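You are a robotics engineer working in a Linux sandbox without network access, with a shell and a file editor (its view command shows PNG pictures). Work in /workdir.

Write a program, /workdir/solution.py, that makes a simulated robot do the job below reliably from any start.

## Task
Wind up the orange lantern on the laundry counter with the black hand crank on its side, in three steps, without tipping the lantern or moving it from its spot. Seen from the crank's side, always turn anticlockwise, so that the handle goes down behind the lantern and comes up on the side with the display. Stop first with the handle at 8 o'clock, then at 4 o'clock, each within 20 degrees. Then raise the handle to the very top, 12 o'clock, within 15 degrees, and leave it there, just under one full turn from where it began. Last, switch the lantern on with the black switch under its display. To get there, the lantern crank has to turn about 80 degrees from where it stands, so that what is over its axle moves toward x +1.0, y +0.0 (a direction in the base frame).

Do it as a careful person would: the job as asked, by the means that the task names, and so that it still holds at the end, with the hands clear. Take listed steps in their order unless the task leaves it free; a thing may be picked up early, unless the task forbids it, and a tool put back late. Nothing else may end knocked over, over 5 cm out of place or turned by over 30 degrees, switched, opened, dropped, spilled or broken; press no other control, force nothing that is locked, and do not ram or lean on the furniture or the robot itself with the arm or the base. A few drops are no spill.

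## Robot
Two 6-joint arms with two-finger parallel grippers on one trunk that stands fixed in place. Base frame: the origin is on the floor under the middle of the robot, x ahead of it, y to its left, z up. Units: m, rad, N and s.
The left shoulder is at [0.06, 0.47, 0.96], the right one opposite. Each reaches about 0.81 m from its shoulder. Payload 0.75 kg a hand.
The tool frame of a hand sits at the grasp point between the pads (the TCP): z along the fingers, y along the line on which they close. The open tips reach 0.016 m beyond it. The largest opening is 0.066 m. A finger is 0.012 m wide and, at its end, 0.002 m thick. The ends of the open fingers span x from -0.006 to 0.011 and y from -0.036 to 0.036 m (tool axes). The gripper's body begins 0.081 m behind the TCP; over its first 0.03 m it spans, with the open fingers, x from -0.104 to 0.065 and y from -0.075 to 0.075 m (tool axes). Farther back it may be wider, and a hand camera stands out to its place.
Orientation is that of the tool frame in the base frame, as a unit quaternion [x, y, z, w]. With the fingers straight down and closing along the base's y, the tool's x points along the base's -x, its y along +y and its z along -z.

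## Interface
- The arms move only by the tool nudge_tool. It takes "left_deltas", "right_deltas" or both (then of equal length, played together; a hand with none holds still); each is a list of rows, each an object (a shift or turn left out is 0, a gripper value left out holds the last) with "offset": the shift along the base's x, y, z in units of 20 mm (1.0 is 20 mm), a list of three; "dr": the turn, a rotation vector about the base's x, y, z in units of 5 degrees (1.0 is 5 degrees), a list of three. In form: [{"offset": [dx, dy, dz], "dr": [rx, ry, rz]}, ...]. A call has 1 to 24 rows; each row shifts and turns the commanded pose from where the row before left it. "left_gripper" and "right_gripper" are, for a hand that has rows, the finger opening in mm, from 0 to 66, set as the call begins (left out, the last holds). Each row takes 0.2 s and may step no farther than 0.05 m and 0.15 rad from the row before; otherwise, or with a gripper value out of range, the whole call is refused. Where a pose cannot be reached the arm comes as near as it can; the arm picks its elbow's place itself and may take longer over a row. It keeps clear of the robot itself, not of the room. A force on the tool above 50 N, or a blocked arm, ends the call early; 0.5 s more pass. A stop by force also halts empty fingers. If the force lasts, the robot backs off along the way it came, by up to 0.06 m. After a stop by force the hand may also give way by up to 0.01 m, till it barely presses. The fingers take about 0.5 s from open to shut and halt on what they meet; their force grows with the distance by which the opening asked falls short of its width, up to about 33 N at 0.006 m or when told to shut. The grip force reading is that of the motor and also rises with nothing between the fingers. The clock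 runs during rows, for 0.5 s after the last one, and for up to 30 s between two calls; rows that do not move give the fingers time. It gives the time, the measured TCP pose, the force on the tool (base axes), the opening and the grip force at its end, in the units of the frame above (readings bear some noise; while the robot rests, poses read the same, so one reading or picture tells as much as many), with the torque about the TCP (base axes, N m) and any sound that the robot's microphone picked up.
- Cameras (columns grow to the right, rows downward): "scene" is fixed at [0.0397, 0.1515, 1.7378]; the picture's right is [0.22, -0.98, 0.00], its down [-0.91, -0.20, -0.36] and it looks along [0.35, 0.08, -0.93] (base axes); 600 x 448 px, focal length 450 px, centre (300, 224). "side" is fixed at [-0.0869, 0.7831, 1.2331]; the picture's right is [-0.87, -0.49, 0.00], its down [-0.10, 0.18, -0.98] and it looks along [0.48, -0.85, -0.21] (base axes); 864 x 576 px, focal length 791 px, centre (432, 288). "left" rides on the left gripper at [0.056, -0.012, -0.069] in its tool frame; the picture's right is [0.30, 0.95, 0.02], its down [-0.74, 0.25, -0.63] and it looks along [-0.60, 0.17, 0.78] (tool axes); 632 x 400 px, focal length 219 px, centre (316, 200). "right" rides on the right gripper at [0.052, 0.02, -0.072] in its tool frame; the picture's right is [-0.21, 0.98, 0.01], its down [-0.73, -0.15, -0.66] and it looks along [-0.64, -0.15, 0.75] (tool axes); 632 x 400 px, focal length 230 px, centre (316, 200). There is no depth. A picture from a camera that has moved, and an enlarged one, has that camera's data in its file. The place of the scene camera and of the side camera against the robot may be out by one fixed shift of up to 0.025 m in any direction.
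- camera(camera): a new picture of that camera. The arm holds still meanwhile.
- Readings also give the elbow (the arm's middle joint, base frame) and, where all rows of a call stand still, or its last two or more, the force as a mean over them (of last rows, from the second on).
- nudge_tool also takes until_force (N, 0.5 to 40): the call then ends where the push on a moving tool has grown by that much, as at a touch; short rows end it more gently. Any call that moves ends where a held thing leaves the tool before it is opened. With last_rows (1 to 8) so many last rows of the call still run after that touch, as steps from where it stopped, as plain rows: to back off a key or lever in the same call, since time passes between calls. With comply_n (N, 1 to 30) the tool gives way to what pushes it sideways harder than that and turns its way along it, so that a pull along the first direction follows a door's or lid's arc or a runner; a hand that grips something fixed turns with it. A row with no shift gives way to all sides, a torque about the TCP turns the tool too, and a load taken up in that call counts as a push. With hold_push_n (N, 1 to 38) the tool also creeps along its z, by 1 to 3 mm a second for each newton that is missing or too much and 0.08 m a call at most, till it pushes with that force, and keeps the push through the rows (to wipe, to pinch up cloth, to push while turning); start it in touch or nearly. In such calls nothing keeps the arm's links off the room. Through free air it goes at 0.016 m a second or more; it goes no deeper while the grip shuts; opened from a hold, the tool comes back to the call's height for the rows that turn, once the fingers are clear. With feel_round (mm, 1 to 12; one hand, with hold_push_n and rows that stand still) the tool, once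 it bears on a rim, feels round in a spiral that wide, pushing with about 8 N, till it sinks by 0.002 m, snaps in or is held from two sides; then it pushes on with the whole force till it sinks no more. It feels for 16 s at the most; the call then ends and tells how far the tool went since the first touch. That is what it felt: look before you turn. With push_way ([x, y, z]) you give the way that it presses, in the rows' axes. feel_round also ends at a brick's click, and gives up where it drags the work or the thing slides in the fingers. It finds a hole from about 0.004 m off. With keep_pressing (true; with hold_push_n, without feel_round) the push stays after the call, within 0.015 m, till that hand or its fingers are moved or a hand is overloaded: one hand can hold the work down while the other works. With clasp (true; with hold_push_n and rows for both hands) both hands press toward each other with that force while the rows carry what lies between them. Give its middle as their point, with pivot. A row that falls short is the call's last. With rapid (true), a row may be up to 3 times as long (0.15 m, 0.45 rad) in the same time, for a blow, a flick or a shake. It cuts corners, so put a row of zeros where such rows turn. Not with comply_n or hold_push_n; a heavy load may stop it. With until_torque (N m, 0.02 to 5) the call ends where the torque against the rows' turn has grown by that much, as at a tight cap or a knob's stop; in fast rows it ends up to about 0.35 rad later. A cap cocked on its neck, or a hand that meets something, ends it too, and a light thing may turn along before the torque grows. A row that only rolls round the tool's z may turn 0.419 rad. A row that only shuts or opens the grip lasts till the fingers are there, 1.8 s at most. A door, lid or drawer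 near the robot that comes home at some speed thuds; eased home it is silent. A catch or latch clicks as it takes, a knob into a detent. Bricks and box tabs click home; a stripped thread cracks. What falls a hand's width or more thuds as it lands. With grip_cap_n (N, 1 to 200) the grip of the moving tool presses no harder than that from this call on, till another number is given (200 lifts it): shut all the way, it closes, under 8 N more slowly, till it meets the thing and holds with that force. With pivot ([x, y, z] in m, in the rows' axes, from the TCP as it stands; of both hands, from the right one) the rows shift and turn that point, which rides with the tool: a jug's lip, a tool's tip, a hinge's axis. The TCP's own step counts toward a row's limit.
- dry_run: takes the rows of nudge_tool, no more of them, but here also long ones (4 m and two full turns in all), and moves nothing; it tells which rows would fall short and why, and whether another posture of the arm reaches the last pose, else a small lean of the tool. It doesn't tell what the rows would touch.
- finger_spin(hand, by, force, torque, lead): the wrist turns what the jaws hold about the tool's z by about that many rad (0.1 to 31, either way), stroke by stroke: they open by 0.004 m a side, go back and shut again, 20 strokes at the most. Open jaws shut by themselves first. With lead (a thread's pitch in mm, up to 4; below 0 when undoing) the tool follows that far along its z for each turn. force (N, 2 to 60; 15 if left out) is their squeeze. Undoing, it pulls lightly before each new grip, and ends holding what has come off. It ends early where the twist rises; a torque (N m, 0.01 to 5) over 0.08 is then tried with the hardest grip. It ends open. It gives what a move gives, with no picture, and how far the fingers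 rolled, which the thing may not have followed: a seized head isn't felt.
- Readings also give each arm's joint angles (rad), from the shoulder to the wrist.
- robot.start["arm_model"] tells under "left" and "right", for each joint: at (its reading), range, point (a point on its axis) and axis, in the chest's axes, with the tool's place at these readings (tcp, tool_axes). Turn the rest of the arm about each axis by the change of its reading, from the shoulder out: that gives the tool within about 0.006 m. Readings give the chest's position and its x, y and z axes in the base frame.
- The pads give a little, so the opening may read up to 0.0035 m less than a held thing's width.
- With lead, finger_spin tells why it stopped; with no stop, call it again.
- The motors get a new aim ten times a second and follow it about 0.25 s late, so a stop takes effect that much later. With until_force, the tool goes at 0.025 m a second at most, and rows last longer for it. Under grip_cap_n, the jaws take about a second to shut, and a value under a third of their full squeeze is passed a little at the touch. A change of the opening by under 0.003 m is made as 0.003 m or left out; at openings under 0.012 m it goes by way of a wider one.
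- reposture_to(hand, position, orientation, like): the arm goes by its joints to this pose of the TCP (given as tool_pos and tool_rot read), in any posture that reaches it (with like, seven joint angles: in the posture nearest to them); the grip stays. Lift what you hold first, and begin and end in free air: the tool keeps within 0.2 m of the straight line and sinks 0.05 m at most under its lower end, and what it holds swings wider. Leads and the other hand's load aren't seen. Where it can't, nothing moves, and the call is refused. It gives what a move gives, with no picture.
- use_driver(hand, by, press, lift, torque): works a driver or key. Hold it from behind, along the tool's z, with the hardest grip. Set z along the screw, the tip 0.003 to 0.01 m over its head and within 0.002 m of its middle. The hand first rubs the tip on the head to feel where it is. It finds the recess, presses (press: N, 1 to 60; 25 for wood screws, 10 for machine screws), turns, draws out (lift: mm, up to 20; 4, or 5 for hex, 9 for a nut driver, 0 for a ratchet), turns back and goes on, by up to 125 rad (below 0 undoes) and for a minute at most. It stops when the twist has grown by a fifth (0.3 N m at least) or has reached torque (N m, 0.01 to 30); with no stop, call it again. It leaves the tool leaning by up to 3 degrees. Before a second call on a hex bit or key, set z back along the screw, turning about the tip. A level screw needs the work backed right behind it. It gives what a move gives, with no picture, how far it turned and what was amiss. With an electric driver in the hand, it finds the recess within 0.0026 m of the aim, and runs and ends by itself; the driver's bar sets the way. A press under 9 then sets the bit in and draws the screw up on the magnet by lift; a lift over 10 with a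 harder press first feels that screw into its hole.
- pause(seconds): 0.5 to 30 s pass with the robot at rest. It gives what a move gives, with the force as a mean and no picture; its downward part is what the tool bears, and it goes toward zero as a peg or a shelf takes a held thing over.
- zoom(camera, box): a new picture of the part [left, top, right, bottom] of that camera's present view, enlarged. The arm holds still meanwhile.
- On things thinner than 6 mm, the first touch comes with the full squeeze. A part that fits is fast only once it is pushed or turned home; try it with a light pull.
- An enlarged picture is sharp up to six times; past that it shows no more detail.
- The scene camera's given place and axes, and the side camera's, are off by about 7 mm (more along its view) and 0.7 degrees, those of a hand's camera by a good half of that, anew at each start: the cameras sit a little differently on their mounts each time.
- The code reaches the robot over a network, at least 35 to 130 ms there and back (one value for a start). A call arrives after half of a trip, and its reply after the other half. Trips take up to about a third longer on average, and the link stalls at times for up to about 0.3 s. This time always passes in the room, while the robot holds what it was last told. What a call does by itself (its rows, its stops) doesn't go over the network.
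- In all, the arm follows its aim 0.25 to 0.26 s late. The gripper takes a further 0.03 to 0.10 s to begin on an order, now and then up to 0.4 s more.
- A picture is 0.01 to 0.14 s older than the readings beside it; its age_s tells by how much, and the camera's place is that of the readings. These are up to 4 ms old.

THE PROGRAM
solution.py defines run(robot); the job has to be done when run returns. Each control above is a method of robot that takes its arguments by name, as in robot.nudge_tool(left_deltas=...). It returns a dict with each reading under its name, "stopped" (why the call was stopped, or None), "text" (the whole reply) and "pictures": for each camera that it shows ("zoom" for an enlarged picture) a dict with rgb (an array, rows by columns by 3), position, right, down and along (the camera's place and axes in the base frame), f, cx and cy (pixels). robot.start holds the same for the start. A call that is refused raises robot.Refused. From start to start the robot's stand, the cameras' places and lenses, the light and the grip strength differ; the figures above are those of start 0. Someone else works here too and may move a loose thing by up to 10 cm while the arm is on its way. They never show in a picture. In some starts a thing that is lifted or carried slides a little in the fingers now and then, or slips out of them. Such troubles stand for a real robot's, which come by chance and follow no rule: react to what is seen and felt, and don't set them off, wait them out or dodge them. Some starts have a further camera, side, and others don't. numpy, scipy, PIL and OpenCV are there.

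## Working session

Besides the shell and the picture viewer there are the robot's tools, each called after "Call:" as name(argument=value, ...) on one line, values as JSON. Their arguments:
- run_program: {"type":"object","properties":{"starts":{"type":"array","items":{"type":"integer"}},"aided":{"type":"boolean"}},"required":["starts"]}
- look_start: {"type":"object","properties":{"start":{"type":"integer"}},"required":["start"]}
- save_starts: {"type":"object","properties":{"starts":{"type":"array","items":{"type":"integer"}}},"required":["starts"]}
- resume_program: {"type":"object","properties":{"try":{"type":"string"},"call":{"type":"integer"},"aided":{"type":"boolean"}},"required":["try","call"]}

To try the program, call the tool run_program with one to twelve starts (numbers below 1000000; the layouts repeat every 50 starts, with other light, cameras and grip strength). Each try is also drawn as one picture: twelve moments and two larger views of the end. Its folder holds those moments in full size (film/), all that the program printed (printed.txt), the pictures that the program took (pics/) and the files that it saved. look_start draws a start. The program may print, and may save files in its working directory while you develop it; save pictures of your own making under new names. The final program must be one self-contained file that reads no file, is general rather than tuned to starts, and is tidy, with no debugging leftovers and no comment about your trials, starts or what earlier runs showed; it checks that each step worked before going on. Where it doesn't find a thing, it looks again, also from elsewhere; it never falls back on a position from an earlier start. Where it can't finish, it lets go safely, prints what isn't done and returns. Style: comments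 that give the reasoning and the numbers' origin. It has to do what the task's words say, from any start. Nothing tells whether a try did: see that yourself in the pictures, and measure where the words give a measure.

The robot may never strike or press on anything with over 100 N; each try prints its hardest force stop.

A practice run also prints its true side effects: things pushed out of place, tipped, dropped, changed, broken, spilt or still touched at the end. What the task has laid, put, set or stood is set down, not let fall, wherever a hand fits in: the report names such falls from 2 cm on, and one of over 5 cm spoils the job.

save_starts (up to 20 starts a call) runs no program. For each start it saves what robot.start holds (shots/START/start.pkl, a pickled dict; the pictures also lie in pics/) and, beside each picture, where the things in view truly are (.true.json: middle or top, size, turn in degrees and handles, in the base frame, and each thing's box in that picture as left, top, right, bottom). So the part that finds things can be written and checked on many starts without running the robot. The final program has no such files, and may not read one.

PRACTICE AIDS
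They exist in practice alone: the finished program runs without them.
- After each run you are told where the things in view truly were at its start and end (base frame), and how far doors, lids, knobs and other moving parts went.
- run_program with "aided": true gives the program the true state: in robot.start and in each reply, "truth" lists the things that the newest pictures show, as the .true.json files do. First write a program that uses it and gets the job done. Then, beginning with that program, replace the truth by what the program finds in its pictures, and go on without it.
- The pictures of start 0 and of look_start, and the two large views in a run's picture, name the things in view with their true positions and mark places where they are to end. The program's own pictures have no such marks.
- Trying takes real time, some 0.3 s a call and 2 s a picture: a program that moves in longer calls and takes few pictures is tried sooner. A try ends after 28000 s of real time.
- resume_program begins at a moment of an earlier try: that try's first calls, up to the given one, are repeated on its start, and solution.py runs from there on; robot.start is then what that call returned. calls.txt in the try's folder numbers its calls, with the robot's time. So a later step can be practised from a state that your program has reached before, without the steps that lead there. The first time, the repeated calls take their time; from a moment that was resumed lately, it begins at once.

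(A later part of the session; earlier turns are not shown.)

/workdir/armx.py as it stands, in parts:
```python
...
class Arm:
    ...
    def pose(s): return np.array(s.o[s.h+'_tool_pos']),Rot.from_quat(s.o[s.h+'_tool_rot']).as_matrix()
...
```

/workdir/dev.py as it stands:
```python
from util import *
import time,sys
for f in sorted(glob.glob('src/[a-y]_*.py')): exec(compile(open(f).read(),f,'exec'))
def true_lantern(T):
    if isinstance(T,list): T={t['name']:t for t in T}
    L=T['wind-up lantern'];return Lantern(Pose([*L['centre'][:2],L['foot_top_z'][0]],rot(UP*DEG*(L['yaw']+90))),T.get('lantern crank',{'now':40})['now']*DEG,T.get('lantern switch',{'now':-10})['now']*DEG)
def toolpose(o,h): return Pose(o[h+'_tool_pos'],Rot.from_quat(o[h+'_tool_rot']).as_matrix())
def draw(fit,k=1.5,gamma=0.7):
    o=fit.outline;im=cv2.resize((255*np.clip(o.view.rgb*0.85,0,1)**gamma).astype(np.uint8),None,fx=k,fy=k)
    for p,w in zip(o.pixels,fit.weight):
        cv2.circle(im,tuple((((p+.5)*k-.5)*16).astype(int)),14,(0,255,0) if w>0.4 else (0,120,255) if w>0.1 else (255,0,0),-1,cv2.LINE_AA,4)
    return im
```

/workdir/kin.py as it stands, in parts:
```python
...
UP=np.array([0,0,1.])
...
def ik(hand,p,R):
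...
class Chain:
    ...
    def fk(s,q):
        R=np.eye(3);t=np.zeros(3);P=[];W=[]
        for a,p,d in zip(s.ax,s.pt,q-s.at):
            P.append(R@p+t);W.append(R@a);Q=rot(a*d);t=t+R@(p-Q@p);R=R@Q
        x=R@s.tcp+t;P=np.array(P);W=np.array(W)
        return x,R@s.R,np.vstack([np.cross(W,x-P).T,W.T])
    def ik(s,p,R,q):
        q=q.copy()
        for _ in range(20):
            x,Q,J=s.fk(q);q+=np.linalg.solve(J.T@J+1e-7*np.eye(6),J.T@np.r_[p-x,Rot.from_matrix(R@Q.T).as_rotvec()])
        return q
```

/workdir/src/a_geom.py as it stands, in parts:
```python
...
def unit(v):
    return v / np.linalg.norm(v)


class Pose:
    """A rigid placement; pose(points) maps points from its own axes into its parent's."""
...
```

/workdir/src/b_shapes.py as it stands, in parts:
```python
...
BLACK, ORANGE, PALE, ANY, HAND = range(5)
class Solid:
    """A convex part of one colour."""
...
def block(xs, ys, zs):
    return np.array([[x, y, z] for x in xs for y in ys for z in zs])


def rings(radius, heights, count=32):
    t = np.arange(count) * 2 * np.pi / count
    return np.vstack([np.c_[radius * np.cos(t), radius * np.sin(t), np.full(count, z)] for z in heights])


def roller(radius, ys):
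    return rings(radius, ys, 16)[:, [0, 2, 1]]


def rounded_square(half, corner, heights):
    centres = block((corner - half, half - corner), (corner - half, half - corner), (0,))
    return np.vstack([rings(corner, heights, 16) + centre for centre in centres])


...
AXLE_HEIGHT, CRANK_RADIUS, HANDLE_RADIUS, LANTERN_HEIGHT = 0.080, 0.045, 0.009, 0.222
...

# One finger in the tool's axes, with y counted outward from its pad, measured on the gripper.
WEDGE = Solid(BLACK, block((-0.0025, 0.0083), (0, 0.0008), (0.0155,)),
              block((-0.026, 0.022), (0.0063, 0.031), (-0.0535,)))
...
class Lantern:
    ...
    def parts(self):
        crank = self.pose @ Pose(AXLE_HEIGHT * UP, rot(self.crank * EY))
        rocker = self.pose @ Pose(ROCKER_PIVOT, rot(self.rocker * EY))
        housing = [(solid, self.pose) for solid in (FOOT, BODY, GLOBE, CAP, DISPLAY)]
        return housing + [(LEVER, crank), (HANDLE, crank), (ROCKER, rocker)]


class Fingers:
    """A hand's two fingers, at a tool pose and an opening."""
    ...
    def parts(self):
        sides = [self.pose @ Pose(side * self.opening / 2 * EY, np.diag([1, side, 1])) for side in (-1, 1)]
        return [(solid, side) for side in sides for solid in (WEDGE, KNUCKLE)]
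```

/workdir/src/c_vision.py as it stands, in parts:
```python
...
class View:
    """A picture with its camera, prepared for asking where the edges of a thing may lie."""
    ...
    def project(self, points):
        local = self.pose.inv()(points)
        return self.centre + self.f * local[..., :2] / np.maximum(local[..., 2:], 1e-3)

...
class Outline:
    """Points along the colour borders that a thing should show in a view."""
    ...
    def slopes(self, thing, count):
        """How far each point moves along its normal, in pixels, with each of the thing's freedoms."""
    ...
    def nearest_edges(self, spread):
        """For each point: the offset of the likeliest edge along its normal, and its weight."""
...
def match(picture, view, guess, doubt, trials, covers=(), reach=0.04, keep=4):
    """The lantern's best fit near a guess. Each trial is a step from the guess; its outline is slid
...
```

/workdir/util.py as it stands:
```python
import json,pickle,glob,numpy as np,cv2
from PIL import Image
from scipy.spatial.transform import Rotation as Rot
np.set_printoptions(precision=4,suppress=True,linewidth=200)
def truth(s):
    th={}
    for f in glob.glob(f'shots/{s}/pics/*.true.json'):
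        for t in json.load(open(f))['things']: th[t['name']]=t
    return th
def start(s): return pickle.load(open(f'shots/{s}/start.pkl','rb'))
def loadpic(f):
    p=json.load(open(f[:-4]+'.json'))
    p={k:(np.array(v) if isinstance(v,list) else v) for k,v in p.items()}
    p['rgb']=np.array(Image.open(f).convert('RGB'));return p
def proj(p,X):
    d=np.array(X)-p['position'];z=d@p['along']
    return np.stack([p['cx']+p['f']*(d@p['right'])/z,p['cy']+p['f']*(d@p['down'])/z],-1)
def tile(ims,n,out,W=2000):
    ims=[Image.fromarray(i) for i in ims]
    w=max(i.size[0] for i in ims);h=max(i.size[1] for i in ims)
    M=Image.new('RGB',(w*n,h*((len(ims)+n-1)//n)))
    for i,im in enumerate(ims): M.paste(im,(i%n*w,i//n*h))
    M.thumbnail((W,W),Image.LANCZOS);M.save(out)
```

View /workdir/pics/a.png

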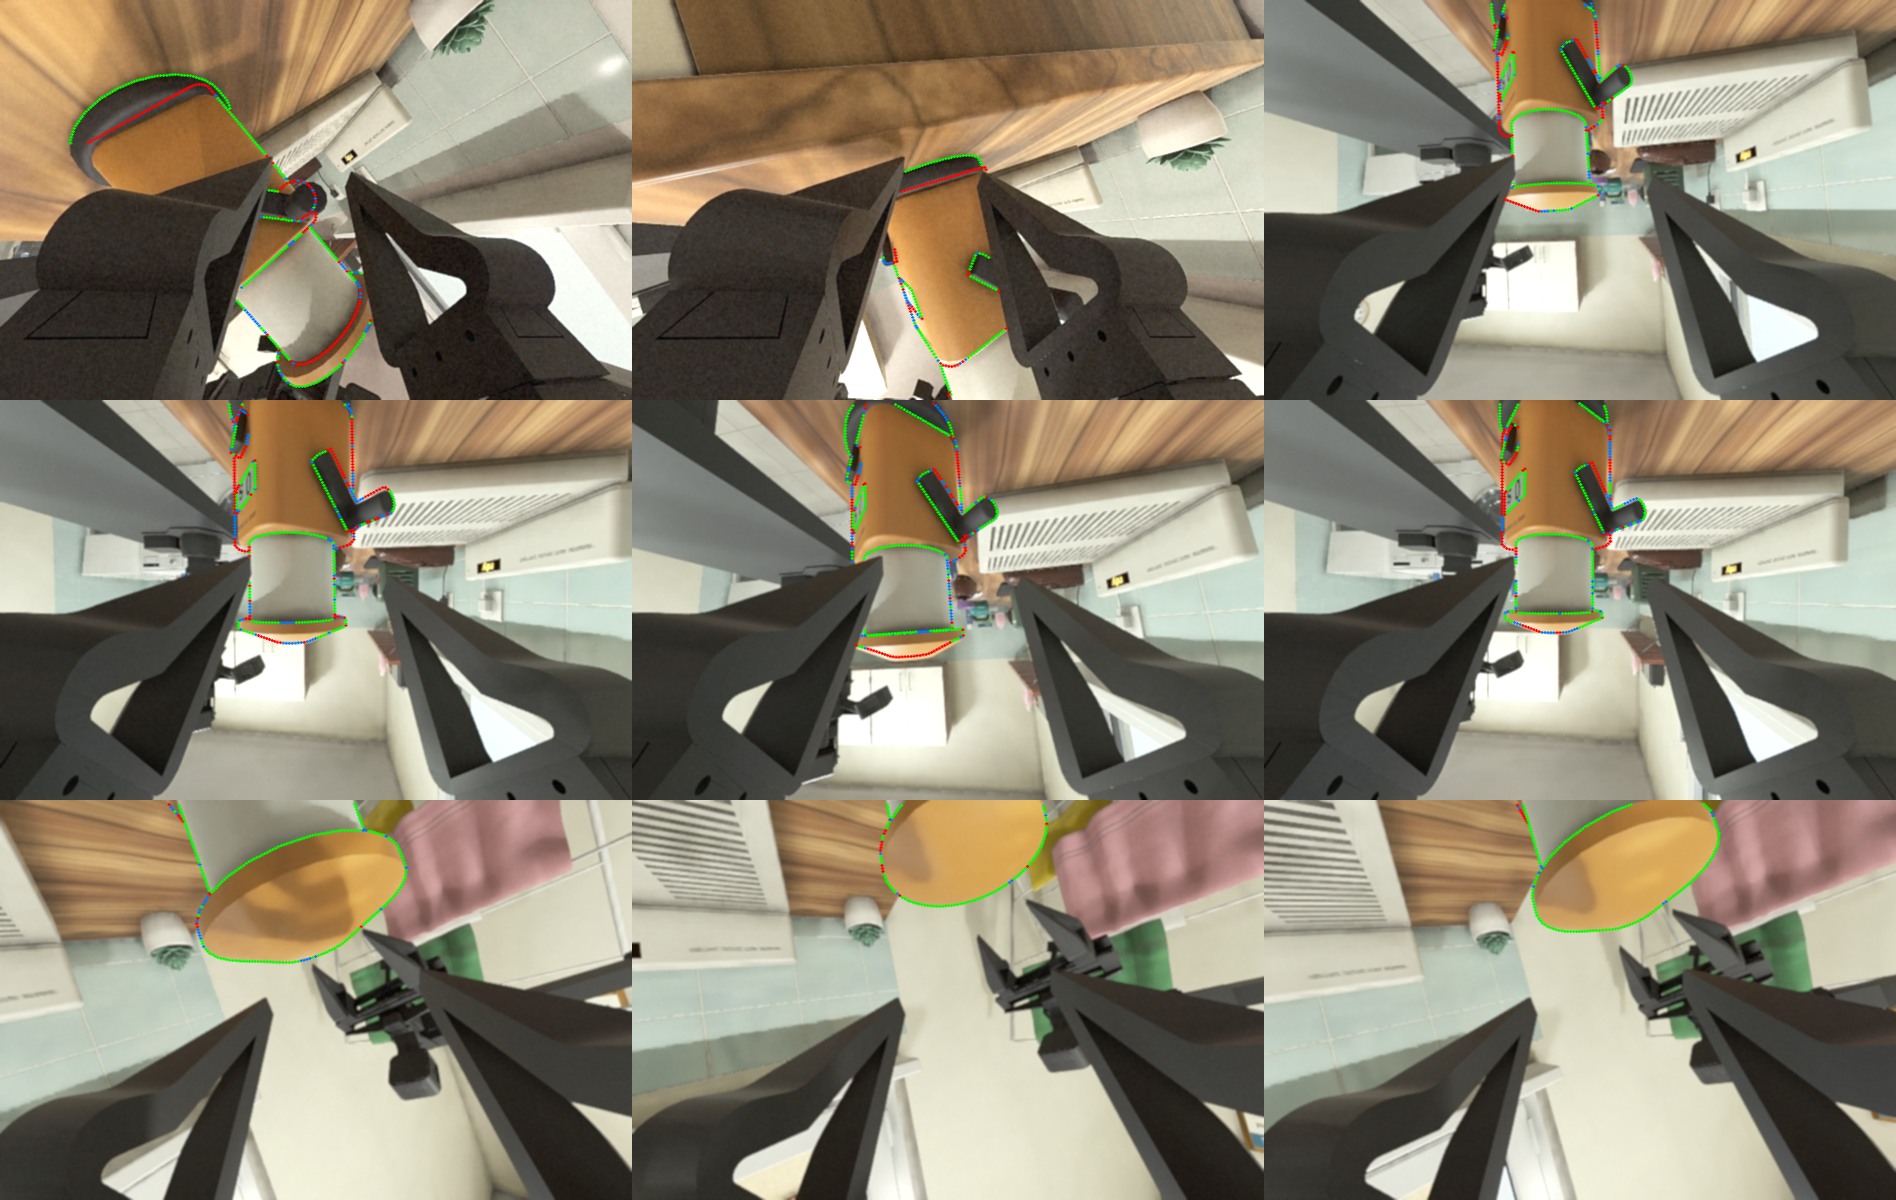

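```bash
cd /workdir && cat > v4.py <<'E'
from dev import *
import dev
P0=dict(fh=14,fb=3,fb0=2,bh=45,bc=20,bt=132,bb=4,gr=40,gr2=40,cz0=201,cz1=208,cr=50,tr=20,dw=25,d0=79,d1=101,lw=8,l0=49,l1=57,lr0=-6,lr1=53,hr=9,h1=87,hb=1.5,rx=4,ry=9,rz=13)
def shapes(x):
    g=type('g',(),{k:v/1000 for k,v in zip(P0,x)})
    V=np.vstack
    return dict(FOOT=V([rings(.056,(g.fb0,g.fh-g.fb)),rings(.056-g.fb,(g.fh,)),rings(.056-g.fb0,(0,))]),BODY=V([rounded_square(g.bh,g.bc,(g.fh,g.bt-g.bb)),rounded_square(g.bh-g.bb,g.bc-g.bb,(g.bt,))]),
     GLOBE=V([rings(g.gr,(g.bt,)),rings(g.gr2,(g.cz0,))]),CAP=V([rings(g.cr,(g.cz0,g.cz1)),rings(g.tr,(.222,))]),DISPLAY=block((-g.bh-.0005,-g.bh),(-g.dw,g.dw),(g.d0,g.d1)),
     LEVER=block((-g.lw,g.lw),(g.l0,g.l1),(g.lr0,g.lr1)),HANDLE=V([roller(g.hr,(g.l1,g.h1-g.hb)),roller(g.hr-g.hb,(g.h1,))])+.045*UP,ROCKER=block((-g.rx,g.rx),(-g.ry,g.ry),(-g.rz,g.rz)))
def install(x):
    for k,v in shapes(x).items(): setattr(dev,k,Solid(getattr(dev,k).colour,v))
x0=np.array(list(P0.values()),float);x=x0.copy();install(x);D=[]
doubt=np.array([.02]*3+[5*DEG]*3+[.3*DEG])
for r in sys.argv[1:]:
  s=int(r.split('start')[1]);st=start(s)
  if r.startswith('003'):
    for n in(1,2,4,5):
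        p=loadpic(f'runs/{r}/pics/00{n}_zoom.png');v=View(p);L=true_lantern(truth(s));db=np.array([.02]*3+[.7*DEG]*3+[.3*DEG]);f=match(p,v,L,db,[np.zeros(7)])
        if f.quality>.25: D.append([v,L,f.step,(),db])
    continue
  log=pickle.load(open(f'runs/{r}/log.pkl','rb'));off={}
  for h in('left','right'):
    T=toolpose(st,h);off[h]=-T.R.T@Fit(View(st['pictures'][h]),Fingers(T,st[h+'_opening']),[0.004]*3,spreads=(14,10,8,6,4,3,2,1.5)).step
  for e in [e for e in log if 'pic' in e][::3 if r[:3]=='006' else 1]:
    h=e.get('hand','left');T=Pose(*e['pose']);w=e['o'][h+'_opening'] if 'o' in e else 0.066
    try: L=true_lantern(e['truth'])
    except KeyError: continue
    v=View(e['pic'],T.R@off[h]);cov=Fingers(T,w).parts();d=unit(L.pose(0.08*UP)-v.pose.p)
    f=match(e['pic'],v,L,doubt,[np.r_[d*k,d*a*DEG,0] for k in(-.02,-.01,0,.01,.02) for a in(-4,0,4)],cov)
    if f.quality>.35: D.append([v,L,f.step,cov,doubt])
print(len(D));n=len(x)
for it in range(6):
    install(x);H=np.eye(n)/9;b=-H@(x-x0);Q=[];S=[list(shapes(x+0.1*e).values()) for e in np.eye(n)];S0=list(shapes(x).values());F=[]
    for d in D:
        v,g,stp,cov,db=d;f=Fit(v,g,db,cov,step=stp,spreads=(3,2,1.5,1.2));d[2]=f.step;F.append(f)
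        o=Outline(v,f.thing,cov);m,w=o.nearest_edges(3 if it<3 else 1.5);J=o.slopes(f.thing,7)
        K=np.zeros((len(m),n))
        for k in range(8):
            P=o.parts[k][1];sel=o.owner==k
            def sd(pts):
                hh=cv2.convexHull(v.project(P(pts)).astype(np.float32));return np.array([cv2.pointPolygonTest(hh,tuple(map(float,p)),True) for p in o.pixels[sel]])
            s0=sd(S0[k])
            for j in range(n):
                if not np.array_equal(S[j][k],S0[k]): K[sel,j]=(sd(S[j][k])-s0)/0.1
        W=w/9;A=(J.T*W)@J+np.diag(1/db**2);B=(J.T*W)@K;r=(J.T*W)@m-f.step/db**2
        H=H+(K.T*W)@K-B.T@np.linalg.solve(A,B);b=b+(K.T*W)@m-B.T@np.linalg.solve(A,r);Q.append(f.quality)
    x=x+np.linalg.solve(H,b);print(np.mean(Q),np.min(Q))
print({k:round(float(v),1) for k,v in zip(P0,x)})
tile([draw(f,632/f.outline.view.size[0]) for f in F[::len(F)//6][:6]],3,'pics/a.png',1900)
E
python v4.py 011_start1 006_start6 006_start1 007_start1 008_start1 003_start10 003_start9 003_start3
```

```text
57
0.5963163795021285 0.38338131894294536
0.6743004785313336 0.4457519661219447
0.6838483240446818 0.443721569901634
0.6847160649101045 0.43957565003399013
0.6851494220476689 0.4408495337195166
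0.687213701188244 0.5121280272891349
{'fh': 14.9, 'fb': 3.5, 'fb0': 1.3, 'bh': 45.1, 'bc': 22.5, 'bt': 130.6, 'bb': 3.1, 'gr': 40.1, 'gr2': 40.1, 'cz0': 200.2, 'cz1': 208.2, 'cr': 50.1, 'tr': 20.7, 'dw': 25.1, 'd0': 78.9, 'd1': 100.8, 'lw': 7.4, 'l0': 47.5, 'l1': 55.0, 'lr0': -7.4, 'lr1': 54.4, 'hr': 8.9, 'h1': 87.2, 'hb': 1.3, 'rx': 4.7, 'ry': 8.6, 'rz': 13.5}
```

View /workdir/pics/a.png

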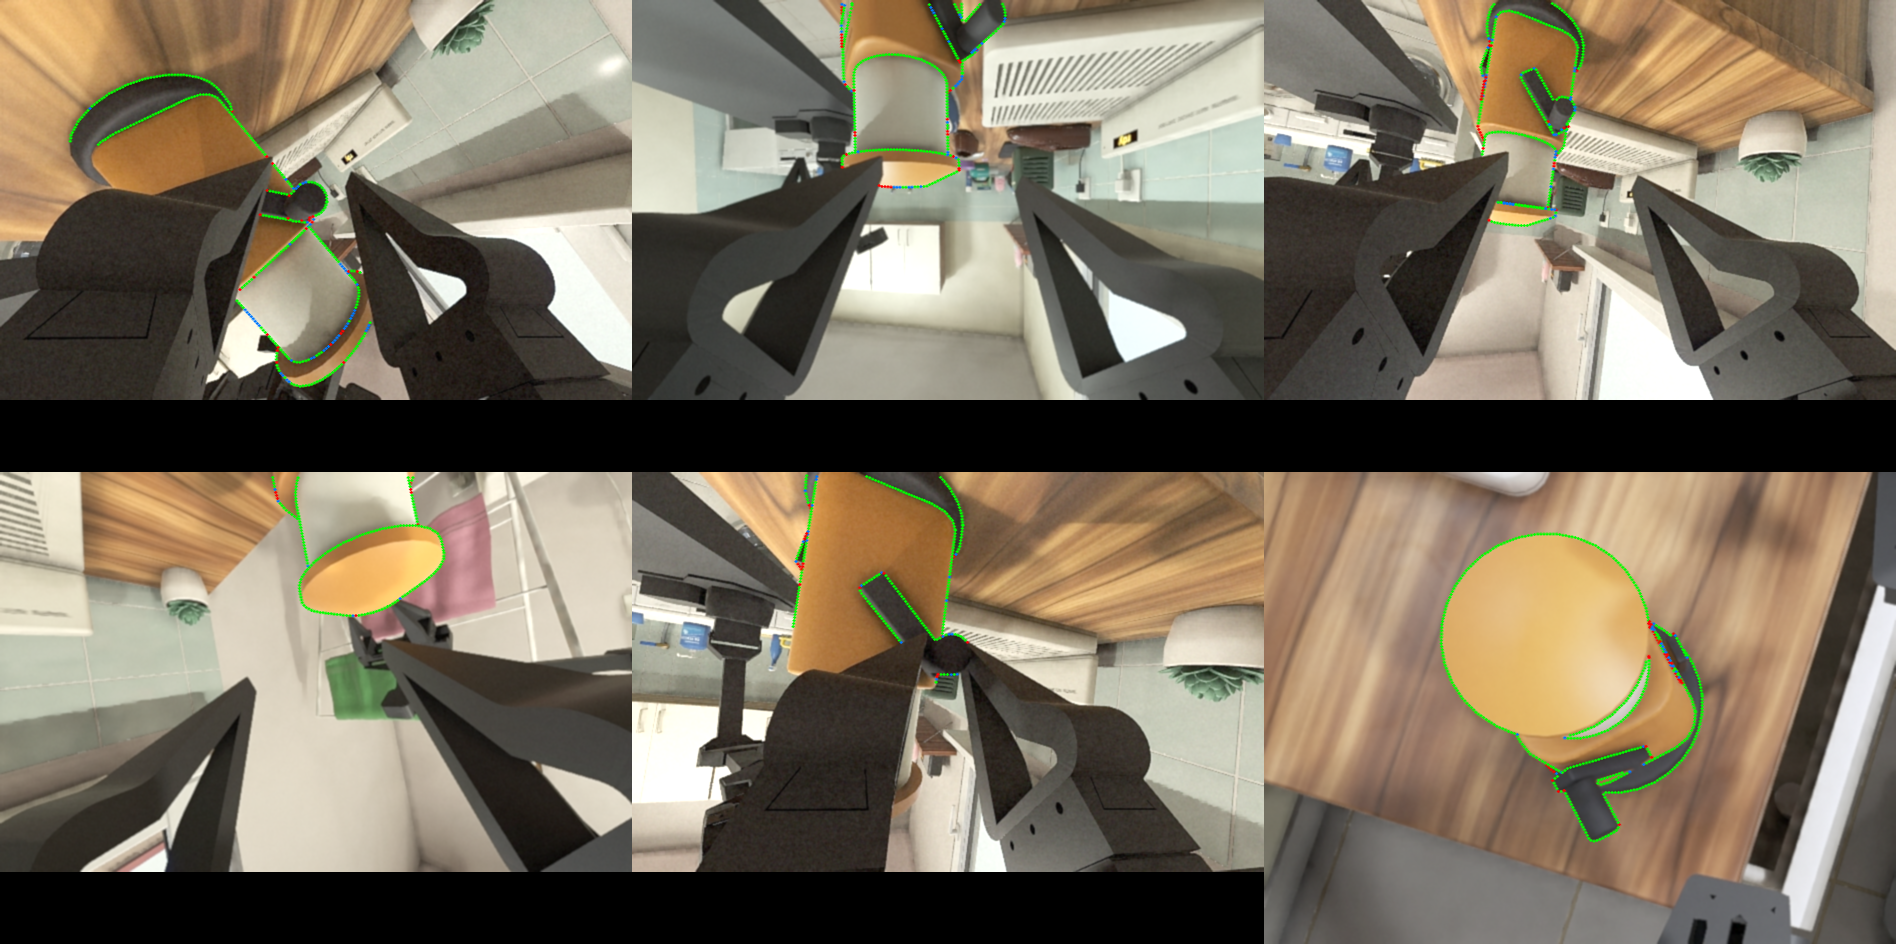

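```bash
cd /workdir && python - <<'E'
import re
s=open('src/b_shapes.py').read()
i=s.index('FOOT = ');j=s.index('\n# One finger')
s=s[:i]+'''FOOT = Solid(BLACK, rings(0.0547, (0,)), rings(0.056, (0.0013, 0.0114)), rings(0.0525, (0.0149,)))
BODY = Solid(ORANGE, rounded_square(0.045, 0.0225, (0.0149, 0.1275)), rounded_square(0.042, 0.0195, (0.1306,)))
GLOBE = Solid(PALE, rings(0.040, (0.1306, 0.200)))
CAP = Solid(ORANGE, rings(0.050, (0.200, 0.208)), rings(0.0205, (LANTERN_HEIGHT,)))
DISPLAY = Solid(PALE, block((-0.0455, -0.045), (-0.025, 0.025), (0.079, 0.101)))
LEVER = Solid(BLACK, block((-0.0074, 0.0074), (0.0475, 0.055), (-0.0074, 0.054)))
HANDLE = Solid(BLACK, np.vstack([roller(HANDLE_RADIUS, (0.055, 0.086)), roller(0.0077, (0.087,))]) + CRANK_RADIUS * UP)
ROCKER = Solid(BLACK, block((-0.0045, 0.0045), (-0.0087, 0.0087), (-0.0133, 0.0133)))
'''+s[j:]
open('src/b_shapes.py','w').write(s)
E
cat > v5.py <<'E'
from dev import *
from kin import Chain as Ch
from scipy.optimize import least_squares
M={'left':[],'right':[]}
for r in sys.argv[1:]:
  s=int(r.split('start')[1]);st=start(s);log=pickle.load(open(f'runs/{r}/log.pkl','rb'));off={}
  for h in('left','right'):
    T=toolpose(st,h);off[h]=-T.R.T@Fit(View(st['pictures'][h]),Fingers(T,st[h+'_opening']),[0.004]*3,spreads=(14,10,8,6,4,3,2,1.5)).step
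  for e in log:
    if 'pic' not in e or 'o' not in e: continue
    h=e.get('hand','left');T=Pose(*e['pose']);w=e['o'][h+'_opening']
    try: L=true_lantern(e['truth'])
    except KeyError: continue
    if [t for t in e['truth'] if t['name']=='wind-up lantern'][0]['tilt']: continue
    v=View(e['pic'],T.R@off[h]);cov=Fingers(T,w).parts();d=unit(L.pose(0.08*UP)-v.pose.p)
    f=match(e['pic'],v,L,[.02]*3+[5*DEG]*3+[1*DEG],[np.r_[d*k,d*a*DEG,0] for k in(-.02,-.01,0,.01,.02) for a in(-4,0,4)],cov)
    Tt=L.pose@f.thing.pose.inv()@T;C=Ch(st,h);q=np.array(e['o'][h+'_joint angles'])[C.J];J=C.fk(q)[2]
    A=np.eye(6);A[:3,3:]=np.cross(L.pose(0.08*UP)-T.p,np.eye(3))
    dq=C.ik(Tt.p,Tt.R,q)-C.ik(T.p,T.R,q)
    if f.quality>.5: M[h].append((r[:3],-A@J,f.step[:6],f.covariance[:6,:6],dq,q,f.quality,-A[:,:3]@T.R,-A[:,3:]@T.R))
for h in M:
    if not M[h]: continue
    print(h,off[h]);H=np.diag(1/np.array([2*DEG]*6+[.002]*3+[.5*DEG]*3)**2);b=np.zeros(12)
    for r,J,y,S,dq,q,_,K,K2 in M[h]:
        W=np.linalg.inv(S+np.diag([.001]*3+[.5*DEG]*3)**2);J=np.c_[J,K,K2];H+=J.T@W@J;b+=J.T@W@y
    x=np.linalg.solve(H,b);print((x[:6]/DEG).round(2),(x[6:9]*1000).round(1),(x[9:]/DEG).round(1))
    for r,J,y,S,dq,q,ql,K,K2 in M[h]:
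        e=y-np.c_[J,K,K2]@x;print(r,'%.2f'%ql,' '.join('%5.2f'%v for v in q[3:]),'|',' '.join('%5.1f'%v for v in dq/DEG),'|',' '.join('%5.1f'%v for v in np.r_[y[:3]*1000,y[3:]/DEG]),'|',' '.join('%5.1f'%v for v in np.r_[e[:3]*1000,e[3:]/DEG]))
E
python v5.py 007_start1 008_start1 011_start1
```

```text
left [-0.0006 -0.0043 -0.007 ]
[ 0.18 -2.01  2.45  2.31 -3.59  1.66] [ 8.   1.5 -1.9] [-1.1 -0.3 -0.1]
007 0.61  0.85  1.34 -1.47 |  -0.8  -4.0   6.7   3.4  -6.3  -0.7 | -14.4   4.5 -12.5   3.0   0.9  -5.5 |  -0.1  -1.0  -0.9   0.3   0.3  -0.8
007 0.58  0.85  1.34 -1.47 |  -0.7  -4.0   6.7   3.3  -6.2  -0.6 | -14.1   4.6 -12.7   3.0   0.9  -5.5 |   0.2  -0.9  -1.1   0.3   0.3  -0.8
007 0.60  0.86  1.22 -1.49 |  -0.6  -3.9   6.7   3.8  -6.4  -0.8 | -10.5   1.6 -10.6   3.0   0.7  -5.8 |   0.2  -0.8  -1.1   0.4   0.2  -0.9
007 0.64  0.86  1.21 -1.49 |  -0.4  -3.1   5.4   3.1  -5.6  -0.4 |  -9.8   2.7  -9.0   2.5   0.7  -5.0 |   0.7   0.4   0.5  -0.1   0.2  -0.1
007 0.66  0.89  1.22 -1.52 |  -0.4  -3.7   6.4   3.4  -6.3  -0.6 |  -9.7   2.5  -9.0   2.5   0.6  -5.6 |   1.2  -0.2   0.6  -0.1   0.3  -0.6
007 0.75  0.95  1.09 -1.64 |  -0.6  -2.6   4.9   3.7  -5.2  -1.0 | -11.9  -1.4  -7.0   2.1   0.5  -5.3 |   0.1  -0.8   0.8   0.0   0.2  -0.0
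007 0.74  1.01  0.99 -1.72 |  -1.0  -1.0   1.9   2.9  -2.6  -0.9 | -13.8  -5.3  -5.7   1.6   0.4  -3.7 |  -1.5  -0.2  -0.6   0.2  -0.0   1.8
008 0.62  0.85  1.25 -1.46 |  -0.5  -3.8   6.6   3.5  -6.5  -0.5 | -10.4   3.8 -10.6   3.0   0.6  -5.7 |   0.3   0.4  -0.5   0.3   0.2  -0.9
011 0.68  1.50  0.45 -2.77 |  -0.3  -2.6   3.8   5.3  -4.5  -1.2 | -11.2 -14.1  -4.0   1.0  -1.2  -6.4 |   0.3  -1.0   0.2  -0.8  -0.3  -1.2
011 0.69  0.91  1.67 -1.02 |  -0.1  -2.6   4.6   2.2  -4.4  -1.2 |  -7.2   8.6 -10.5   2.6   0.8  -3.1 |   2.5   3.1  -0.1   0.7   0.4   1.6
011 0.62  1.38  0.51 -2.58 |  -0.7  -2.0   3.7   6.9  -3.6  -3.3 | -13.3 -11.9  -4.5   1.3  -0.3  -5.7 |   0.4  -0.1   0.6  -0.2  -0.0  -0.3
011 0.73  1.02  1.71 -0.95 |  -0.7  -3.2   5.9   1.5  -4.6  -1.5 |  -7.8  -3.0  -3.8   0.8   0.6  -4.3 |   0.5  -3.3   2.7   0.5   0.2   0.7
011 0.64  1.33  0.54 -2.43 |  -0.7  -1.9   3.6   6.9  -3.6  -3.1 | -14.7 -17.0  -3.0   1.1  -0.2  -5.9 |  -1.0   0.5  -0.4   0.1  -0.2  -0.3
011 0.74  1.04  1.74 -0.90 |  -0.6  -2.5   4.3   1.5  -3.7  -0.7 |  -7.9  -1.6  -5.1   1.0   0.3  -3.8 |  -0.5  -0.3   1.5   0.5   0.0   1.1
011 0.70  1.40  0.44 -2.55 |  -0.5  -2.4   3.0   3.8  -3.8   0.2 | -13.7 -19.3  -4.0   0.8  -0.8  -5.9 |  -0.7   0.8  -2.0  -0.6  -0.4  -0.4
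011 0.67  0.88  1.56 -1.10 |  -0.5  -3.8   7.0   2.7  -6.0  -1.2 |  -7.7   3.2  -8.1   2.5   0.6  -4.8 |   0.7   0.7   1.0   0.6   0.1  -0.1
right [ 0.0015 -0.0012  0.0062]
[-0.55  0.19  0.07 -0.49  1.53 -0.8 ] [-0.8 -0.1  0.7] [-0.1  0.3 -0.1]
007 0.75  0.07  0.44 -0.07 |  -0.6   0.7  -1.1  -0.6   2.8  -0.5 |  -2.0  12.7  11.2   2.5  -0.7   0.1 |   0.6   0.3   0.4   0.2  -0.4   0.2
007 0.71  0.06  0.53 -0.06 |  -0.7   0.8  -1.2   0.3   2.4  -1.9 |  -4.6  12.2   7.2   2.4  -0.2  -0.3 |  -0.9  -0.6  -0.4   0.1   0.2  -0.4
```

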